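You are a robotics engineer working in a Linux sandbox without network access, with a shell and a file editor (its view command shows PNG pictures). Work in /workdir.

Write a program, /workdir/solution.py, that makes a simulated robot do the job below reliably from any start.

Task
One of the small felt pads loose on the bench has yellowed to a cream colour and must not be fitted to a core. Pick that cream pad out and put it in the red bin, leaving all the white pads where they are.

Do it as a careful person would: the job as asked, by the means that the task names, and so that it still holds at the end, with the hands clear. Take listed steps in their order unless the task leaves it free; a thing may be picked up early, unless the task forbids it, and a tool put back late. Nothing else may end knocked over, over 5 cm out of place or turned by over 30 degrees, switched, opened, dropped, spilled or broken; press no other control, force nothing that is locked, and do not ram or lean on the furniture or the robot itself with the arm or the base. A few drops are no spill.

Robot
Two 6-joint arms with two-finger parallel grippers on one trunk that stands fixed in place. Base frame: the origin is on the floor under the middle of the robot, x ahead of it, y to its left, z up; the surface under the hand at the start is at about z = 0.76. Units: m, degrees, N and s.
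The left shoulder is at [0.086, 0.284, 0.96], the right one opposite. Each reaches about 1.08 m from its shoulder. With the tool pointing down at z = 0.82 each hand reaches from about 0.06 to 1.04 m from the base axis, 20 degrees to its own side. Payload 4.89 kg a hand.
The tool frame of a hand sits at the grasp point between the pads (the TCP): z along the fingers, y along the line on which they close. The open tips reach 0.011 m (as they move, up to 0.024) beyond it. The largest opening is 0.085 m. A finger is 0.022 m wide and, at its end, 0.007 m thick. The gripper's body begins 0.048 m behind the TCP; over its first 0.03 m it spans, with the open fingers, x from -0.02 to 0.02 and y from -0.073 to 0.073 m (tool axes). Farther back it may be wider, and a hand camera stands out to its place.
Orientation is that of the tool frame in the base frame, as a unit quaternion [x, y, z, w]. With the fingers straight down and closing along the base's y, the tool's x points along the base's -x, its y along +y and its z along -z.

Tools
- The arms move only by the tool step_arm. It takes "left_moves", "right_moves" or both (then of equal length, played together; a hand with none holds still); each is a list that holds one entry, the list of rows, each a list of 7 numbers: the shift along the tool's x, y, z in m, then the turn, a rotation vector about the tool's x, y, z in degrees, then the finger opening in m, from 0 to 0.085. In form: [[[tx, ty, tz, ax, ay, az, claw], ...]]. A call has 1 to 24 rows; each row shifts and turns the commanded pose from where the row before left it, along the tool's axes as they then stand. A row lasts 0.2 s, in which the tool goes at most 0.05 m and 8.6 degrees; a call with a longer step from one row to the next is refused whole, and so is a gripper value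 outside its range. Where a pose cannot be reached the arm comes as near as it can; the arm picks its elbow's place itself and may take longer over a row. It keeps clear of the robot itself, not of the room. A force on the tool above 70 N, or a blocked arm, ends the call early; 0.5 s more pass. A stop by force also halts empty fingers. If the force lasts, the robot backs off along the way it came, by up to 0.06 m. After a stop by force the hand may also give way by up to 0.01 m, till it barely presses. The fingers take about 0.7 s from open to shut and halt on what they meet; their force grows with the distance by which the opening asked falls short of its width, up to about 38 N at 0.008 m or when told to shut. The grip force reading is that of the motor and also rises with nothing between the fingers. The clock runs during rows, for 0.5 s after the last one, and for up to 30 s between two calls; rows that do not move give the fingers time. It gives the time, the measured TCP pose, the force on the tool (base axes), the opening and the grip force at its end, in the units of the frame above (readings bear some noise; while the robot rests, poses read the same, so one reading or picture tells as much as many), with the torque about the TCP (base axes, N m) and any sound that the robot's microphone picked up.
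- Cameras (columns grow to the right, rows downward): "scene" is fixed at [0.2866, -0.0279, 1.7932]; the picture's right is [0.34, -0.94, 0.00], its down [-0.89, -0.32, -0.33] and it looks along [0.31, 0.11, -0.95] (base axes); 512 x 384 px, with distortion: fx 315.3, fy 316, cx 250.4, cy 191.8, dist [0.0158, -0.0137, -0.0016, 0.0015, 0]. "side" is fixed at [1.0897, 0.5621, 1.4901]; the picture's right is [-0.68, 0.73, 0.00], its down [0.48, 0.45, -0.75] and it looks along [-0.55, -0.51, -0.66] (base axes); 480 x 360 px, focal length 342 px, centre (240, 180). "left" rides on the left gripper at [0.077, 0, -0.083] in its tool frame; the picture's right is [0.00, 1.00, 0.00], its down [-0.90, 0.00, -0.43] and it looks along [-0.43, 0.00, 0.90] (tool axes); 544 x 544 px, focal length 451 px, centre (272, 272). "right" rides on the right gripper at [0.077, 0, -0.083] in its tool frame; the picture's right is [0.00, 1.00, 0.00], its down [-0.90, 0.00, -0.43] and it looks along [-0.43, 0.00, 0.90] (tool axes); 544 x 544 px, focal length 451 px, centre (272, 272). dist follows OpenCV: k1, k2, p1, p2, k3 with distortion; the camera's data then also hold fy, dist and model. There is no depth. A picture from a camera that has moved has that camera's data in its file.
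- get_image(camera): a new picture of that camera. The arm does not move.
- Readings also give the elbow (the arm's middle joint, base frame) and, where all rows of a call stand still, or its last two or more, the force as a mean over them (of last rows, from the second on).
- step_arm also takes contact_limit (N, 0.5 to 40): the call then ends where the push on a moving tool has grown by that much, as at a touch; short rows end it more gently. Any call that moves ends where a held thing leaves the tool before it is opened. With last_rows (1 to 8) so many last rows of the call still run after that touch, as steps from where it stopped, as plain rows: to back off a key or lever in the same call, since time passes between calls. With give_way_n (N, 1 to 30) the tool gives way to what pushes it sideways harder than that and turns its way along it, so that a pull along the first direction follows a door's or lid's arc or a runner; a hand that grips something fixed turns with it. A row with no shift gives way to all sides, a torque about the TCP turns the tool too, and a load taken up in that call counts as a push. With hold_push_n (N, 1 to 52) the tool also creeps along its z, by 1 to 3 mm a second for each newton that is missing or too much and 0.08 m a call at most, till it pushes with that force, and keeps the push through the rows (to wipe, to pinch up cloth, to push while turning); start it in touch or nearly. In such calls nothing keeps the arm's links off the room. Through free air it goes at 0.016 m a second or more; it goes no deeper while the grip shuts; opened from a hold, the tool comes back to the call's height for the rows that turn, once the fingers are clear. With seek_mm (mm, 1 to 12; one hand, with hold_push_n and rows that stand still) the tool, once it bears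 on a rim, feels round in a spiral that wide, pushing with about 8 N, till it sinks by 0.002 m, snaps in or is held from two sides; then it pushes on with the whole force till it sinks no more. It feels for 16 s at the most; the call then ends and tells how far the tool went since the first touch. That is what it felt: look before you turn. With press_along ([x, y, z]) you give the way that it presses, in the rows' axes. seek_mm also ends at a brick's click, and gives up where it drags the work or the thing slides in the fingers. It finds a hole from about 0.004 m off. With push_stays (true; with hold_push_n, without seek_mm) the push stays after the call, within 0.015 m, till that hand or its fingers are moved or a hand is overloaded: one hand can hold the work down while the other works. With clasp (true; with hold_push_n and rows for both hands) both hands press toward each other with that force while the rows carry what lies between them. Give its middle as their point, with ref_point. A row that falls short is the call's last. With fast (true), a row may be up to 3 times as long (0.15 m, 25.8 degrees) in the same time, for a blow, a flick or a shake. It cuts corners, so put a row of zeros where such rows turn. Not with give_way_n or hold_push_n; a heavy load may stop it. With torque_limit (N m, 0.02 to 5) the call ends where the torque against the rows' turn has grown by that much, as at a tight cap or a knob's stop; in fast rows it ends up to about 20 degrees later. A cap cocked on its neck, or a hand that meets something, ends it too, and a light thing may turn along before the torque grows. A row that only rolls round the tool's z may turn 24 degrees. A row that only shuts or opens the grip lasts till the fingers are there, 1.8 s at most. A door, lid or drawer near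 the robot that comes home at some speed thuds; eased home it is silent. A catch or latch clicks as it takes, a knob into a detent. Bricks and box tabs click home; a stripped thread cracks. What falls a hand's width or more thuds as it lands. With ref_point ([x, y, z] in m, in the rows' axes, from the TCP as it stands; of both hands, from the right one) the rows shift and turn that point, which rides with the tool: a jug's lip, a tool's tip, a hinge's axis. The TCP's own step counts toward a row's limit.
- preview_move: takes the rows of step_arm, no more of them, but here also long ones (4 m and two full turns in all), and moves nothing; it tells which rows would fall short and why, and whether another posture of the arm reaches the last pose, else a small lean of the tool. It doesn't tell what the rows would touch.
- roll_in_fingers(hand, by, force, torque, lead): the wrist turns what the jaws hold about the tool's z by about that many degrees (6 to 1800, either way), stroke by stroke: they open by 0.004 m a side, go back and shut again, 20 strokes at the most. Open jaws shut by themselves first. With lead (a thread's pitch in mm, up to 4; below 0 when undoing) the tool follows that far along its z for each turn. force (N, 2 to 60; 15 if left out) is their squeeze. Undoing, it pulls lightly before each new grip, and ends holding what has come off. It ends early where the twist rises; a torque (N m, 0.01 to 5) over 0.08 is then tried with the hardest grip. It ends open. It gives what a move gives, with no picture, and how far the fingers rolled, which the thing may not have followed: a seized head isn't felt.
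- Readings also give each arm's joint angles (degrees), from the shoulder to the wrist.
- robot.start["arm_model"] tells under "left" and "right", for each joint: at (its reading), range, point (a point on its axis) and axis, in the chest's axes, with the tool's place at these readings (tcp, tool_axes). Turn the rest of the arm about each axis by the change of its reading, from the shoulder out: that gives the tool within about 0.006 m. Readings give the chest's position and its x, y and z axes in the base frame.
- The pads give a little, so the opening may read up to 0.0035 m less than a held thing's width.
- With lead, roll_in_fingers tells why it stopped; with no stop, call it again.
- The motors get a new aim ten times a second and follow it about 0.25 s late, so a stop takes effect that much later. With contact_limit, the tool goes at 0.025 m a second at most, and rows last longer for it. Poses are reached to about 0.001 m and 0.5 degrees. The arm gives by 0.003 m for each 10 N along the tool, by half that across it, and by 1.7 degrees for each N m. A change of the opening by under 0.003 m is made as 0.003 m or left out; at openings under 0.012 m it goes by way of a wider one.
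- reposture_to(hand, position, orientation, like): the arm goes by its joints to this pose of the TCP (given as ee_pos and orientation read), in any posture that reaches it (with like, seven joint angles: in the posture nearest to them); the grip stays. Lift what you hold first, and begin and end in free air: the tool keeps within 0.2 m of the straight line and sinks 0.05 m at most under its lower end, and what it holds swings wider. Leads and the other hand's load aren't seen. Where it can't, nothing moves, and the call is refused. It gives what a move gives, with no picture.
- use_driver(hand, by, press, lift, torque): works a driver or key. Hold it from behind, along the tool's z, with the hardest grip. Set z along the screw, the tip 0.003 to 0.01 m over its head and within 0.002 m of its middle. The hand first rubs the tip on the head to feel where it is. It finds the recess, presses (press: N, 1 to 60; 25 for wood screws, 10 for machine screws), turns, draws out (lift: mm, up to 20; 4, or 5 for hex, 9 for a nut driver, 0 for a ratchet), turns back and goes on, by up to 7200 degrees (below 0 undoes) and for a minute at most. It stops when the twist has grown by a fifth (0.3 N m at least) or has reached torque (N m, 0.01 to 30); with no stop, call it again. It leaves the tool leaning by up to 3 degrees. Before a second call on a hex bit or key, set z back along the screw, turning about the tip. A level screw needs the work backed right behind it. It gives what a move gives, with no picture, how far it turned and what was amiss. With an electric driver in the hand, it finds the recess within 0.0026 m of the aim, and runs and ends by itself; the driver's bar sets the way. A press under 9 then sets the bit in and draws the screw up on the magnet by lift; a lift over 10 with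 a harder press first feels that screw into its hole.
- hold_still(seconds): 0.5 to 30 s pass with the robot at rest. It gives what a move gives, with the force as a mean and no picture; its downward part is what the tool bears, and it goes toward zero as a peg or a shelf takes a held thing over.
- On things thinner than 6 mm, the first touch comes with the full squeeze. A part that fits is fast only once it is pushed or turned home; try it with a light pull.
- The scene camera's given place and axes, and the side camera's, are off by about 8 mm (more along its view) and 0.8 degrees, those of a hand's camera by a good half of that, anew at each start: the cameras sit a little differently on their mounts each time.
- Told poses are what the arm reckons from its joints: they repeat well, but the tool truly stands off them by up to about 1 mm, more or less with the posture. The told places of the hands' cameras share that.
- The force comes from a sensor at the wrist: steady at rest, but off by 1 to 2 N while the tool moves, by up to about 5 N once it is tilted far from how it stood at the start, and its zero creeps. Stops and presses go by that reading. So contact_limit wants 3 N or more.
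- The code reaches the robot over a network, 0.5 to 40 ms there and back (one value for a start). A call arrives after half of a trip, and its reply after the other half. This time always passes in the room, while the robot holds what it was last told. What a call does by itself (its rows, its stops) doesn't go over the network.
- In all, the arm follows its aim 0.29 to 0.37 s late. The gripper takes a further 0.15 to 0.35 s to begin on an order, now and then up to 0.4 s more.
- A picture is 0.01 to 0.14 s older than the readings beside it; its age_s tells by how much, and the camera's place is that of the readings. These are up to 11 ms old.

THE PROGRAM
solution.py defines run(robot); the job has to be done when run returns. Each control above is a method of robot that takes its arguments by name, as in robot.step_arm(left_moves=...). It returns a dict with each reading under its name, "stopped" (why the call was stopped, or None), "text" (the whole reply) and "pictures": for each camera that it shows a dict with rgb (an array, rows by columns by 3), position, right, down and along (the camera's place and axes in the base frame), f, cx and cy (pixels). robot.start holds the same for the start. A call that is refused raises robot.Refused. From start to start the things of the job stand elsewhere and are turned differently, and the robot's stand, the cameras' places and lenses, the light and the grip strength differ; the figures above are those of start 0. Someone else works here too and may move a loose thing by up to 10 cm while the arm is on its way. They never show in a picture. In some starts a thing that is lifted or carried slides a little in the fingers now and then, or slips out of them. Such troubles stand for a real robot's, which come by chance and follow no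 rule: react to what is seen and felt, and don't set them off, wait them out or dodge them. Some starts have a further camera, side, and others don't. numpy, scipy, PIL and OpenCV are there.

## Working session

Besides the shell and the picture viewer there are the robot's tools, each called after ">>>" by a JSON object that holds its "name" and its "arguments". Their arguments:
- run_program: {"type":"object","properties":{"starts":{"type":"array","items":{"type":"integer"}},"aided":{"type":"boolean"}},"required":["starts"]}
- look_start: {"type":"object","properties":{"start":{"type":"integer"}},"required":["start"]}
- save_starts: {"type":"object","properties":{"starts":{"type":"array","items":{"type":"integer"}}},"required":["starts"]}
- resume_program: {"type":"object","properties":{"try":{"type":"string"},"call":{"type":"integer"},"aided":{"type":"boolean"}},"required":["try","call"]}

Start 0 reads:
time: 0.0
left_ee_pos: [0.6581, 0.3979, 1.0736]
left_orientation: [0.002, 1.0, -0.002, 0.001]
left_ft_force: [0.0, 0.0, 0.0]
left_torque: [0.0, 0.0, 0.0]
left_width: 0.0852
left_finger_force: 0.1
left_joint angles: [-10.9, 12.9, 0.0, 85.7, 98.6, 89.8, -11.1]
left_elbow: [0.1551, 0.4309, 1.3739]
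right_ee_pos: [0.5247, -0.1962, 1.0773]
right_orientation: [0.0, 1.0, 0.001, 0.0]
right_ft_force: [0.0, 0.0, 0.0]
right_torque: [0.0, 0.0, 0.0]
right_width: 0.0852
right_finger_force: 0.2
right_joint angles: [10.6, 1.6, 0.0, 98.0, 99.6, 89.9, 10.6]
right_elbow: [0.07, -0.4109, 1.385]
chest position: [0.0, 0.0, 0.96]
chest axes: [[1.0, 0.0, 0.0], [0.0, 1.0, 0.0], [0.0, 0.0, 1.0]]
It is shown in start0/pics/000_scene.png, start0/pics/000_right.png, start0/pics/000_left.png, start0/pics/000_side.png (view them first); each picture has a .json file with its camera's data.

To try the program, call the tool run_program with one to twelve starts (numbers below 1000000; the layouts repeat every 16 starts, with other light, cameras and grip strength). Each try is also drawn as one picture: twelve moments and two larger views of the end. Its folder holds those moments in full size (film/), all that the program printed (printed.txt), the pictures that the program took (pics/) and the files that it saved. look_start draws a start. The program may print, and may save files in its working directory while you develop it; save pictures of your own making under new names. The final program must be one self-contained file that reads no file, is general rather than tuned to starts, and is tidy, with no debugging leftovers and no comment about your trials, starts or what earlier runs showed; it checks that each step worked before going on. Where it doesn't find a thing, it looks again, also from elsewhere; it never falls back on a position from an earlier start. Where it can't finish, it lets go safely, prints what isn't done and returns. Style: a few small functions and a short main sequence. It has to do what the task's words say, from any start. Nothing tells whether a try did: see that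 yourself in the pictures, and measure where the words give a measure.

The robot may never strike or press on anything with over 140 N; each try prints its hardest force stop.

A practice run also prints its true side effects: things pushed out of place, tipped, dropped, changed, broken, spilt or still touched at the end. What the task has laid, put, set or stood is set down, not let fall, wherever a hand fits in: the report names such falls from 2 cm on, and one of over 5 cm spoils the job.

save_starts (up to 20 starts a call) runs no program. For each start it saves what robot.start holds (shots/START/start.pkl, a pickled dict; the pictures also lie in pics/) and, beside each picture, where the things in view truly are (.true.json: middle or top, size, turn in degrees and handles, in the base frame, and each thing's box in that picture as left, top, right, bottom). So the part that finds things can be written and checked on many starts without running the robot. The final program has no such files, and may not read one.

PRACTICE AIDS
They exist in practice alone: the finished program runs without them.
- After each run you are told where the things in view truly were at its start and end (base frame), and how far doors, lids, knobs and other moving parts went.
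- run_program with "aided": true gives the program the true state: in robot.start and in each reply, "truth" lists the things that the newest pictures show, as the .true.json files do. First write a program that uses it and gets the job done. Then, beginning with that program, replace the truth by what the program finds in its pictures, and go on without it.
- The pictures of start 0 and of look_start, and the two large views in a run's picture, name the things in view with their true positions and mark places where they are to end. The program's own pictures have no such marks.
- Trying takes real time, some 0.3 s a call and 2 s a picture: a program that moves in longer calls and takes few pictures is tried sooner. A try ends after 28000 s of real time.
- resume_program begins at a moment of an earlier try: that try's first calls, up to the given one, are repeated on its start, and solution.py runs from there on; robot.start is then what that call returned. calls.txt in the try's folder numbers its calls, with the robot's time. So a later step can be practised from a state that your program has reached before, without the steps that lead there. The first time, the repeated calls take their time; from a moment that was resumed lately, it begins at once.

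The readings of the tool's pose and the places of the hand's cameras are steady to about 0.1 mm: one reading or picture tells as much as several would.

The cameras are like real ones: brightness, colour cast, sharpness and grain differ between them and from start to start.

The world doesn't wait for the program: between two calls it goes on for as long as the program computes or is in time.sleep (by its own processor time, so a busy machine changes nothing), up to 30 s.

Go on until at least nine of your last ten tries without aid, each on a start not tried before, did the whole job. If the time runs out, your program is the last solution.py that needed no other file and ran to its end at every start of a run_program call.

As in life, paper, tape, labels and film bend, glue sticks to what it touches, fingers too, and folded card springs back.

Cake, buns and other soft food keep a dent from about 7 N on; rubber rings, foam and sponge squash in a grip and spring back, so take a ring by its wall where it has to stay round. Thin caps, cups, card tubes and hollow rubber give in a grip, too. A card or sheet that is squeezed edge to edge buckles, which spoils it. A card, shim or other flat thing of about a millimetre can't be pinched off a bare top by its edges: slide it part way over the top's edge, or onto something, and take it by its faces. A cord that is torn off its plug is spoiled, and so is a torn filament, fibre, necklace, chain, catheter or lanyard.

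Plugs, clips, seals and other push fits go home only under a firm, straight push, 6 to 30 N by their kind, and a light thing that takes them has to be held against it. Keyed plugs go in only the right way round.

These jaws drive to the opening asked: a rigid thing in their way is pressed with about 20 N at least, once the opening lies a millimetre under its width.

```bash
cd /workdir; ls -laR . | head -50; cat start0/pics/*.json
```

```text
.:
total 16
drwxr-xr-x  4 agent agent 4096 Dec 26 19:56 .
drwxr-xr-x 22 root  root  4096 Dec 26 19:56 ..
drwxr-xr-x  2 agent agent 4096 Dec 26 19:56 pics
drwxr-xr-x  3 agent agent 4096 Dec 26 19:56 start0

./pics:
total 8
drwxr-xr-x 2 agent agent 4096 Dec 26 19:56 .
drwxr-xr-x 4 agent agent 4096 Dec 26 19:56 ..

./start0:
total 12
drwxr-xr-x 3 agent agent 4096 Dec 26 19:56 .
drwxr-xr-x 4 agent agent 4096 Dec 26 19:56 ..
drwxr-xr-x 2 agent agent 4096 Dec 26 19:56 pics

./start0/pics:
total 1508
drwxr-xr-x 2 agent agent   4096 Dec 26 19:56 .
drwxr-xr-x 3 agent agent   4096 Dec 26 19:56 ..
-rw-r--r-- 1 agent agent    196 Jan  1  1970 000_left.json
-rw-r--r-- 1 agent agent 456886 Jan  1  1970 000_left.png
-rw-r--r-- 1 agent agent    194 Jan  1  1970 000_right.json
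-rw-r--r-- 1 agent agent 423275 Jan  1  1970 000_right.png
-rw-r--r-- 1 agent agent    278 Jan  1  1970 000_scene.json
-rw-r--r-- 1 agent agent 323437 Jan  1  1970 000_scene.png
-rw-r--r-- 1 agent agent    195 Jan  1  1970 000_side.json
-rw-r--r-- 1 agent agent 307282 Jan  1  1970 000_side.png
{"position": [0.5801, 0.3979, 1.1578], "right": [0.0012, 1.0, -0.0052], "down": [0.9016, 0.0011, 0.4325], "along": [0.4325, -0.0052, -0.9016], "f": 450.7, "cx": 272.0, "cy": 272.0, "age_s": 0.038}{"position": [0.4482, -0.1959, 1.1607], "right": [-0.0022, 1.0, -0.0006], "down": [0.9023, 0.0022, 0.431], "along": [0.431, 0.0004, -0.9023], "f": 450.7, "cx": 272.0, "cy": 272.0, "age_s": 0.03}{"position": [0.2866, -0.0279, 1.7932], "right": [0.3368, -0.9416, 0.0], "down": [-0.8903, -0.3185, -0.3256], "along": [0.3066, 0.1097, -0.9455], "f": 315.3, "cx": 250.4, "cy": 191.8, "fy": 316.0, "dist": [0.0158, -0.0137, -0.0016, 0.0015, 0], "model": "radial", "age_s": 0.111}{"position": [1.0897, 0.5621, 1.4901], "right": [-0.6791, 0.734, 0.0], "down": [0.4821, 0.446, -0.754], "along": [-0.5535, -0.5121, -0.6568], "f": 341.7, "cx": 240.0, "cy": 180.0, "age_s": 0.097}
```

View /workdir/start0/pics/000_scene.png

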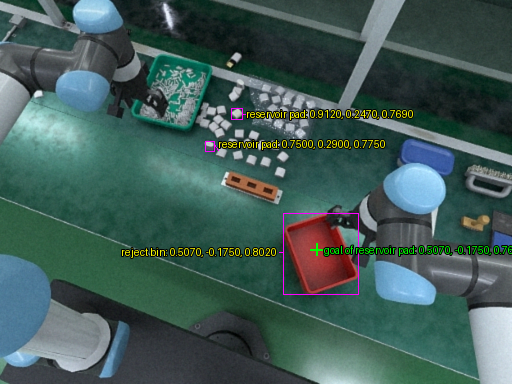

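View /workdir/start0/pics/000_right.png

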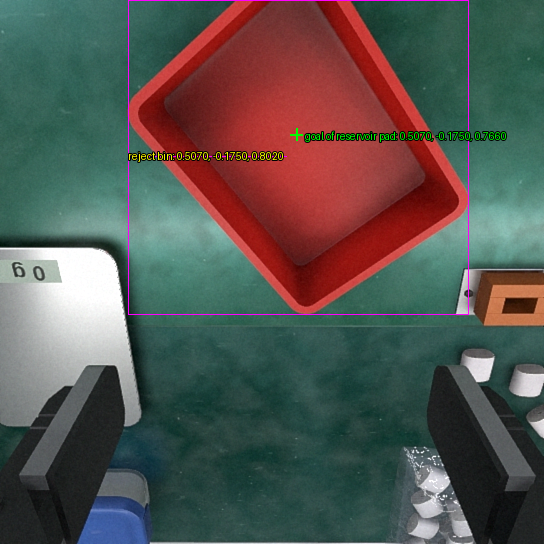

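View /workdir/start0/pics/000_left.png

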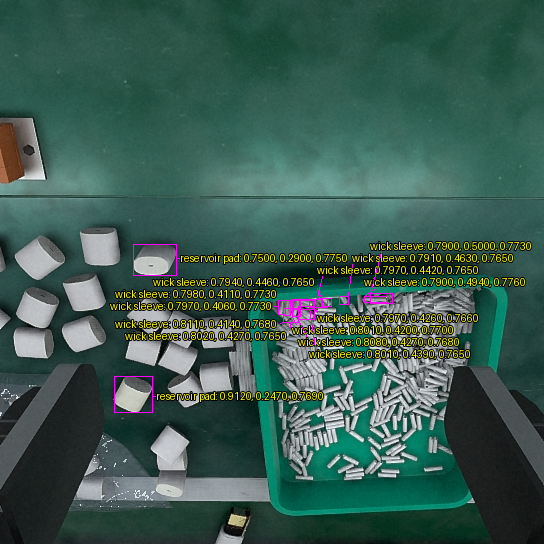

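View /workdir/start0/pics/000_side.png

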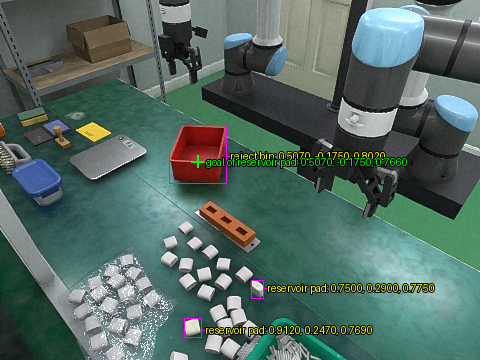

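>>> {"name": "save_starts", "arguments": {"starts": [0,1,2,3,4,5,6,7,8,9,10,11,12,13,14,15]}}

```text
shots/0: start.pkl, pics/000_scene.true.json, pics/000_right.true.json, pics/000_left.true.json, pics/000_side.true.json
shots/1: start.pkl, pics/000_scene.true.json, pics/000_right.true.json, pics/000_left.true.json, pics/000_side.true.json
shots/2: start.pkl, pics/000_scene.true.json, pics/000_right.true.json, pics/000_left.true.json, pics/000_side.true.json
shots/3: start.pkl, pics/000_scene.true.json, pics/000_right.true.json, pics/000_left.true.json, pics/000_side.true.json
shots/4: start.pkl, pics/000_scene.true.json, pics/000_right.true.json, pics/000_left.true.json, pics/000_side.true.json
shots/5: start.pkl, pics/000_scene.true.json, pics/000_right.true.json, pics/000_left.true.json, pics/000_side.true.json
shots/6: start.pkl, pics/000_scene.true.json, pics/000_right.true.json, pics/000_left.true.json, pics/000_side.true.json
shots/7: start.pkl, pics/000_scene.true.json, pics/000_right.true.json, pics/000_left.true.json, pics/000_side.true.json
shots/8: start.pkl, pics/000_scene.true.json, pics/000_right.true.json, pics/000_left.true.json, pics/000_side.true.json
shots/9: start.pkl, pics/000_scene.true.json, pics/000_right.true.json, pics/000_left.true.json, pics/000_side.true.json
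shots/10: start.pkl, pics/000_scene.true.json, pics/000_right.true.json, pics/000_left.true.json, pics/000_side.true.json
shots/11: start.pkl, pics/000_scene.true.json, pics/000_right.true.json, pics/000_left.true.json, pics/000_side.true.json
shots/12: start.pkl, pics/000_scene.true.json, pics/000_right.true.json, pics/000_left.true.json, pics/000_side.true.json
shots/13: start.pkl, pics/000_scene.true.json, pics/000_right.true.json, pics/000_left.true.json, pics/000_side.true.json
shots/14: start.pkl, pics/000_scene.true.json, pics/000_right.true.json, pics/000_left.true.json, pics/000_side.true.json
shots/15: start.pkl, pics/000_scene.true.json, pics/000_right.true.json, pics/000_left.true.json, pics/000_side.true.json
```

```bash
cd /workdir; ls shots/0 shots/0/pics; cat shots/0/pics/000_scene.true.json; echo; cat shots/0/pics/000_left.true.json | head -c 3000; python -c "
import pickle
d=pickle.load(open('shots/0/start.pkl','rb'))
for k,v in d.items():
    if k!='pictures': print(k,repr(v)[:3000])
print({k:list(v) for k,v in d['pictures'].items()})
"; nproc; python -c "import cv2,scipy,numpy;print(cv2.__version__,scipy.__version__,numpy.__version__)"; pip list 2>/dev/null
```

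```text
shots/0:
pics
start.pkl

shots/0/pics:
000_left.json
000_left.png
000_left.true.json
000_right.json
000_right.png
000_right.true.json
000_scene.json
000_scene.png
000_scene.true.json
000_side.json
000_side.png
000_side.true.json
{"time_s": 0.0, "things": [{"name": "reservoir pad", "centre": [0.912, 0.247, 0.769], "size": [0.032, 0.018, 0.03], "yaw": -119.0, "tilt": 90, "foot_top_z": [0.76, 0.778], "box": [231, 108, 242, 119]}, {"name": "reject bin", "centre": [0.507, -0.175, 0.802], "size": [0.153, 0.203, 0.085], "yaw": -52.0, "tilt": 0, "foot_top_z": [0.76, 0.845], "box": [283, 213, 358, 294]}, {"name": "reservoir pad", "centre": [0.75, 0.29, 0.775], "size": [0.032, 0.018, 0.03], "yaw": -90.0, "tilt": 0, "foot_top_z": [0.76, 0.79], "box": [205, 141, 214, 151]}, {"name": "wick sleeve", "centre": [0.797, 0.406, 0.773], "size": [0.005, 0.005, 0.02], "yaw": -102.0, "tilt": 85, "foot_top_z": [0.769, 0.777]}, {"name": "wick sleeve", "centre": [0.798, 0.411, 0.773], "size": [0.005, 0.005, 0.02], "yaw": -104.0, "tilt": 85, "foot_top_z": [0.769, 0.777]}, {"name": "wick sleeve", "centre": [0.801, 0.42, 0.77], "size": [0.005, 0.005, 0.02], "yaw": -105.0, "tilt": 87, "foot_top_z": [0.766, 0.773]}, {"name": "wick sleeve", "centre": [0.797, 0.426, 0.766], "size": [0.005, 0.005, 0.02], "yaw": -14.0, "tilt": 102, "foot_top_z": [0.762, 0.771]}, {"name": "wick sleeve", "centre": [0.79, 0.494, 0.776], "size": [0.005, 0.005, 0.02], "yaw": 18.0, "tilt": 115, "foot_top_z": [0.769, 0.783]}, {"name": "wick sleeve", "centre": [0.794, 0.446, 0.765], "size": [0.005, 0.005, 0.02], "yaw": -50.0, "tilt": 90, "foot_top_z": [0.762, 0.767]}, {"name": "wick sleeve", "centre": [0.797, 0.442, 0.765], "size": [0.005, 0.005, 0.02], "yaw": -50.0, "tilt": 90, "foot_top_z": [0.762, 0.767]}, {"name": "wick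 sleeve", "centre": [0.808, 0.427, 0.768], "size": [0.005, 0.005, 0.02], "yaw": -23.0, "tilt": 114, "foot_top_z": [0.762, 0.774]}, {"name": "wick sleeve", "centre": [0.811, 0.414, 0.768], "size": [0.005, 0.005, 0.02], "yaw": -56.0, "tilt": 99, "foot_top_z": [0.763, 0.773]}, {"name": "wick sleeve", "centre": [0.802, 0.427, 0.765], "size": [0.005, 0.005, 0.02], "yaw": -15.0, "tilt": 90, "foot_top_z": [0.762, 0.767]}, {"name": "wick sleeve", "centre": [0.791, 0.463, 0.765], "size": [0.005, 0.005, 0.02], "yaw": -59.0, "tilt": 90, "foot_top_z": [0.762, 0.767]}, {"name": "wick sleeve", "centre": [0.801, 0.439, 0.765], "size": [0.005, 0.005, 0.02], "yaw": -50.0, "tilt": 90, "foot_top_z": [0.762, 0.767]}, {"name": "wick sleeve", "centre": [0.79, 0.5, 0.773], "size": [0.005, 0.005, 0.02], "yaw": -154.0, "tilt": 79, "foot_top_z": [0.768, 0.778]}]}
{"time_s": 0.0, "things": [{"name": "reservoir pad", "centre": [0.912, 0.247, 0.769], "size": [0.032, 0.018, 0.03], "yaw": -119.0, "tilt": 90, "foot_top_z": [0.76, 0.778], "box": [114, 376, 152, 412]}, {"name": "reject bin", "centre": [0.507, -0.175, 0.802], "size": [0.153, 0.203, 0.085], "yaw": -52.0, "tilt": 0, "foot_top_z": [0.76, 0.845]}, {"name": "reservoir pad", "centre": [0.75, 0.29, 0.775], "size": [0.032, 0.018, 0.03], "yaw": -90.0, "tilt": 0, "foot_top_z": [0.76, 0.79], "box": [133, 244, 176, 275]}, {"name": "wick sleeve", "centre": [0.797, 0.406, 0.773], "size": [0.005, 0.005, 0.02], "yaw": -102.0, "tilt": 85, "foot_top_z": [0.769, 0.777], "box": [278, 300, 285, 314]}, {"name": "wick sleeve", "centre": [0.798, 0.411, 0.773], "size": [0.005, 0.005, 0.02], "yaw": -104.0, "tilt": 85, "foot_top_z": [0.769, 0.777], "box": [283, 300, 290, 315]}, {"name": "wick sleeve", "centre": [0.801, 0.42, 0.77], "size": [0.005, 0.005, 0.02], "yaw":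 -105.0, "tilt": 87, "foot_top_z": [0.766, 0.773], "box": [292, 299, 300, 316]}, {"name": "wick sleeve", "centre": [0.797, 0.426, 0.766], "size": [0.005, 0.005, 0.02], "yaw": -14.0, "tilt": 102, "foot_top_z": [0.762, 0.771], "box": [299, 299, 313, 306]}, {"name": "wick sleeve", "centre": [0.79, 0.494, 0.776], "size": [0.005, 0.005, 0.02], "yaw": 18.0, "tilt": 115, "foot_top_z": [0.769, 0.783], "box": [364, 296, 387, 302]}, {"name": "wick sleeve", "centre": [0.794, 0.446, 0.765], "size": [0.005, 0.005, 0.02], "yaw": -50.0, "tilt": 90, "foot_top_z": [0.762, 0.767], "box": [321, 298, 331, 306]}, {"name": "wick sleeve", "centre": [0.797, 0.442, 0.765], "size": [0.005, 0.005, 0.02], "yaw": -50.0, "tilt": 90, "foot_top_z": [0.762, 0.767], "box": [317, 298, 327, 307]}, {"name": "wick sleeve", "centre": [0.808, 0.427, 0.768], "size": [0.005, 0.005, 0.02], "yaw": -23.0, "tilt": 114, "foot_top_z": [0.762, 0.774], "box": [298, 306, 314, 319]}, {"name": "wick sleeve", "centre": [0.811, 0.414, 0.768], "size": [0.005, 0.005, 0.02], "yaw": -56.0, "tilt": 99, "foot_top_z": [0.763, 0.773], "box": [283, 308, 298, 322]}, {"name": "wick sleeve", "centre": [0.802, 0.427, 0.765], "size": [0.005, 0.005, 0.02], "yaw": -15.0, "tilt": 90, "foot_top_z": [0.762, 0.767], "box": [293, 300, 314, 309]}, {"name": "wick sleeve", "centre": [0.791, 0.463, 0.765], "size": [0.005, 0.005, 0.02], "yaw": -59.0, "tilt": 90, "foot_top_z": [0.762, 0.767], "box": [339, 296, 348, 304]}, {"name": "wick sleeve", "centre": [0.801, 0.439, 0.765], "size": [0.005, 0.005, 0.02], "yaw": -50.0, "tilt": 90, "foot_top_z": [0.762, 0.767], "box": [309, 299, 322, 307]}, {"name": "wick sleeve", "centre": [0.79, 0.5, 0.773], "size": [0.005, 0.005, 0.02], "yaw": -154.0, "tilt": 79, "foot_top_z": [0.768, 0.778], "box": [370, 293, 392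, 303]}]}stopped None
text 'time: 0.0\nleft_ee_pos: [0.6581, 0.3979, 1.0736]\nleft_orientation: [0.002, 1.0, -0.002, 0.001]\nleft_ft_force: [0.0, 0.0, 0.0]\nleft_torque: [0.0, 0.0, 0.0]\nleft_width: 0.0852\nleft_finger_force: 0.1\nleft_joint angles: [-10.9, 12.9, 0.0, 85.7, 98.6, 89.8, -11.1]\nleft_elbow: [0.1551, 0.4309, 1.3739]\nright_ee_pos: [0.5247, -0.1962, 1.0773]\nright_orientation: [0.0, 1.0, 0.001, 0.0]\nright_ft_force: [0.0, 0.0, 0.0]\nright_torque: [0.0, 0.0, 0.0]\nright_width: 0.0852\nright_finger_force: 0.2\nright_joint angles: [10.6, 1.6, 0.0, 98.0, 99.6, 89.9, 10.6]\nright_elbow: [0.07, -0.4109, 1.385]\nchest position: [0.0, 0.0, 0.96]\nchest axes: [[1.0, 0.0, 0.0], [0.0, 1.0, 0.0], [0.0, 0.0, 1.0]]'
time 0.0
left_ee_pos [0.6581, 0.3979, 1.0736]
left_orientation [0.002, 1.0, -0.002, 0.001]
left_ft_force [0.0, 0.0, 0.0]
left_torque [0.0, 0.0, 0.0]
left_width 0.0852
left_finger_force 0.1
left_joint angles [-10.9, 12.9, 0.0, 85.7, 98.6, 89.8, -11.1]
left_elbow [0.1551, 0.4309, 1.3739]
right_ee_pos [0.5247, -0.1962, 1.0773]
right_orientation [0.0, 1.0, 0.001, 0.0]
right_ft_force [0.0, 0.0, 0.0]
right_torque [0.0, 0.0, 0.0]
right_width 0.0852
right_finger_force 0.2
right_joint angles [10.6, 1.6, 0.0, 98.0, 99.6, 89.9, 10.6]
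right_elbow [0.07, -0.4109, 1.385]
chest position [0.0, 0.0, 0.96]
chest axes [[1.0, 0.0, 0.0], [0.0, 1.0, 0.0], [0.0, 0.0, 1.0]]
arm_model {'left': {'at': [-10.93, 12.94, 0.0, 85.66, 98.63, 89.81, -11.1], 'range': [[-170.0, 170.0], [-95.0, 112.0], [0.0, 0.0], [2.0, 164.0], [-66.0, 273.0], [-170.0, 170.0], [-175.0, 175.0]], 'point': [[0.06, 0.42, 0.0], [0.0862, 0.2845, 0.0], [0.0862, 0.2845, 0.0], [0.1548, 0.4312, 0.4142], [0.5354, 0.5046, 0.3556], [0.5594, 0.3799, 0.3556], [0.6577, 0.3986, 0.2556]], 'axis': [[0.0, 0.0, -1.0], [-0.1895, 0.9819, 0.0], [0.0, 0.0, 0.0], [-0.1895, 0.9819, 0.0], [0.1895, -0.9819, 0.0], [0.9819, 0.1895, 0.0005], [-0.0011, 0.0032, 1.0]], 'slides': [False, False, False, False, False, False, False], 'tcp': [0.6579, 0.3981, 0.1136], 'tool_axes': [[-1.0, 0.0029, -0.0012], [0.0029, 1.0, -0.0032], [0.0011, -0.0032, -1.0]]}, 'right': {'at': [10.62, 1.58, 0.0, 98.04, 99.61, 89.95, 10.59], 'range': [[-170.0, 170.0], [-95.0, 112.0], [0.0, 0.0], [2.0, 164.0], [-66.0, 273.0], [-170.0, 170.0], [-175.0, 175.0]], 'point': [[0.06, -0.42, 0.0], [0.0346, -0.2844, 0.0], [0.0346, -0.2844, 0.0], [0.0702, -0.411, 0.4248], [0.4501, -0.3397, 0.3594], [0.4267, -0.2149, 0.3594], [0.5249, -0.1964, 0.2593]], 'axis': [[0.0, 0.0, 1.0], [-0.1844, 0.9829, 0.0], [0.0, 0.0, 0.0], [-0.1844, 0.9829, 0.0], [0.1844, -0.9829, 0.0], [-0.9829, -0.1844, 0.0002], [-0.0003, 0.0009, -1.0]], 'slides': [False, False, False, False, False, False, False], 'tcp': [0.5249, -0.1962, 0.1173], 'tool_axes': [[-1.0, -0.0007, 0.0003], [-0.0007, 1.0, 0.0009], [-0.0003, 0.0009, -1.0]]}}
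{'scene': ['position', 'right', 'down', 'along', 'f', 'cx', 'cy', 'fy', 'dist', 'model', 'age_s', 'rgb'], 'right': ['position', 'right', 'down', 'along', 'f', 'cx', 'cy', 'age_s', 'rgb'], 'left': ['position', 'right', 'down', 'along', 'f', 'cx', 'cy', 'age_s', 'rgb'], 'side': ['position', 'right', 'down', 'along', 'f', 'cx', 'cy', 'age_s', 'rgb']}
2
4.12.0 1.16.1 2.3.5
```

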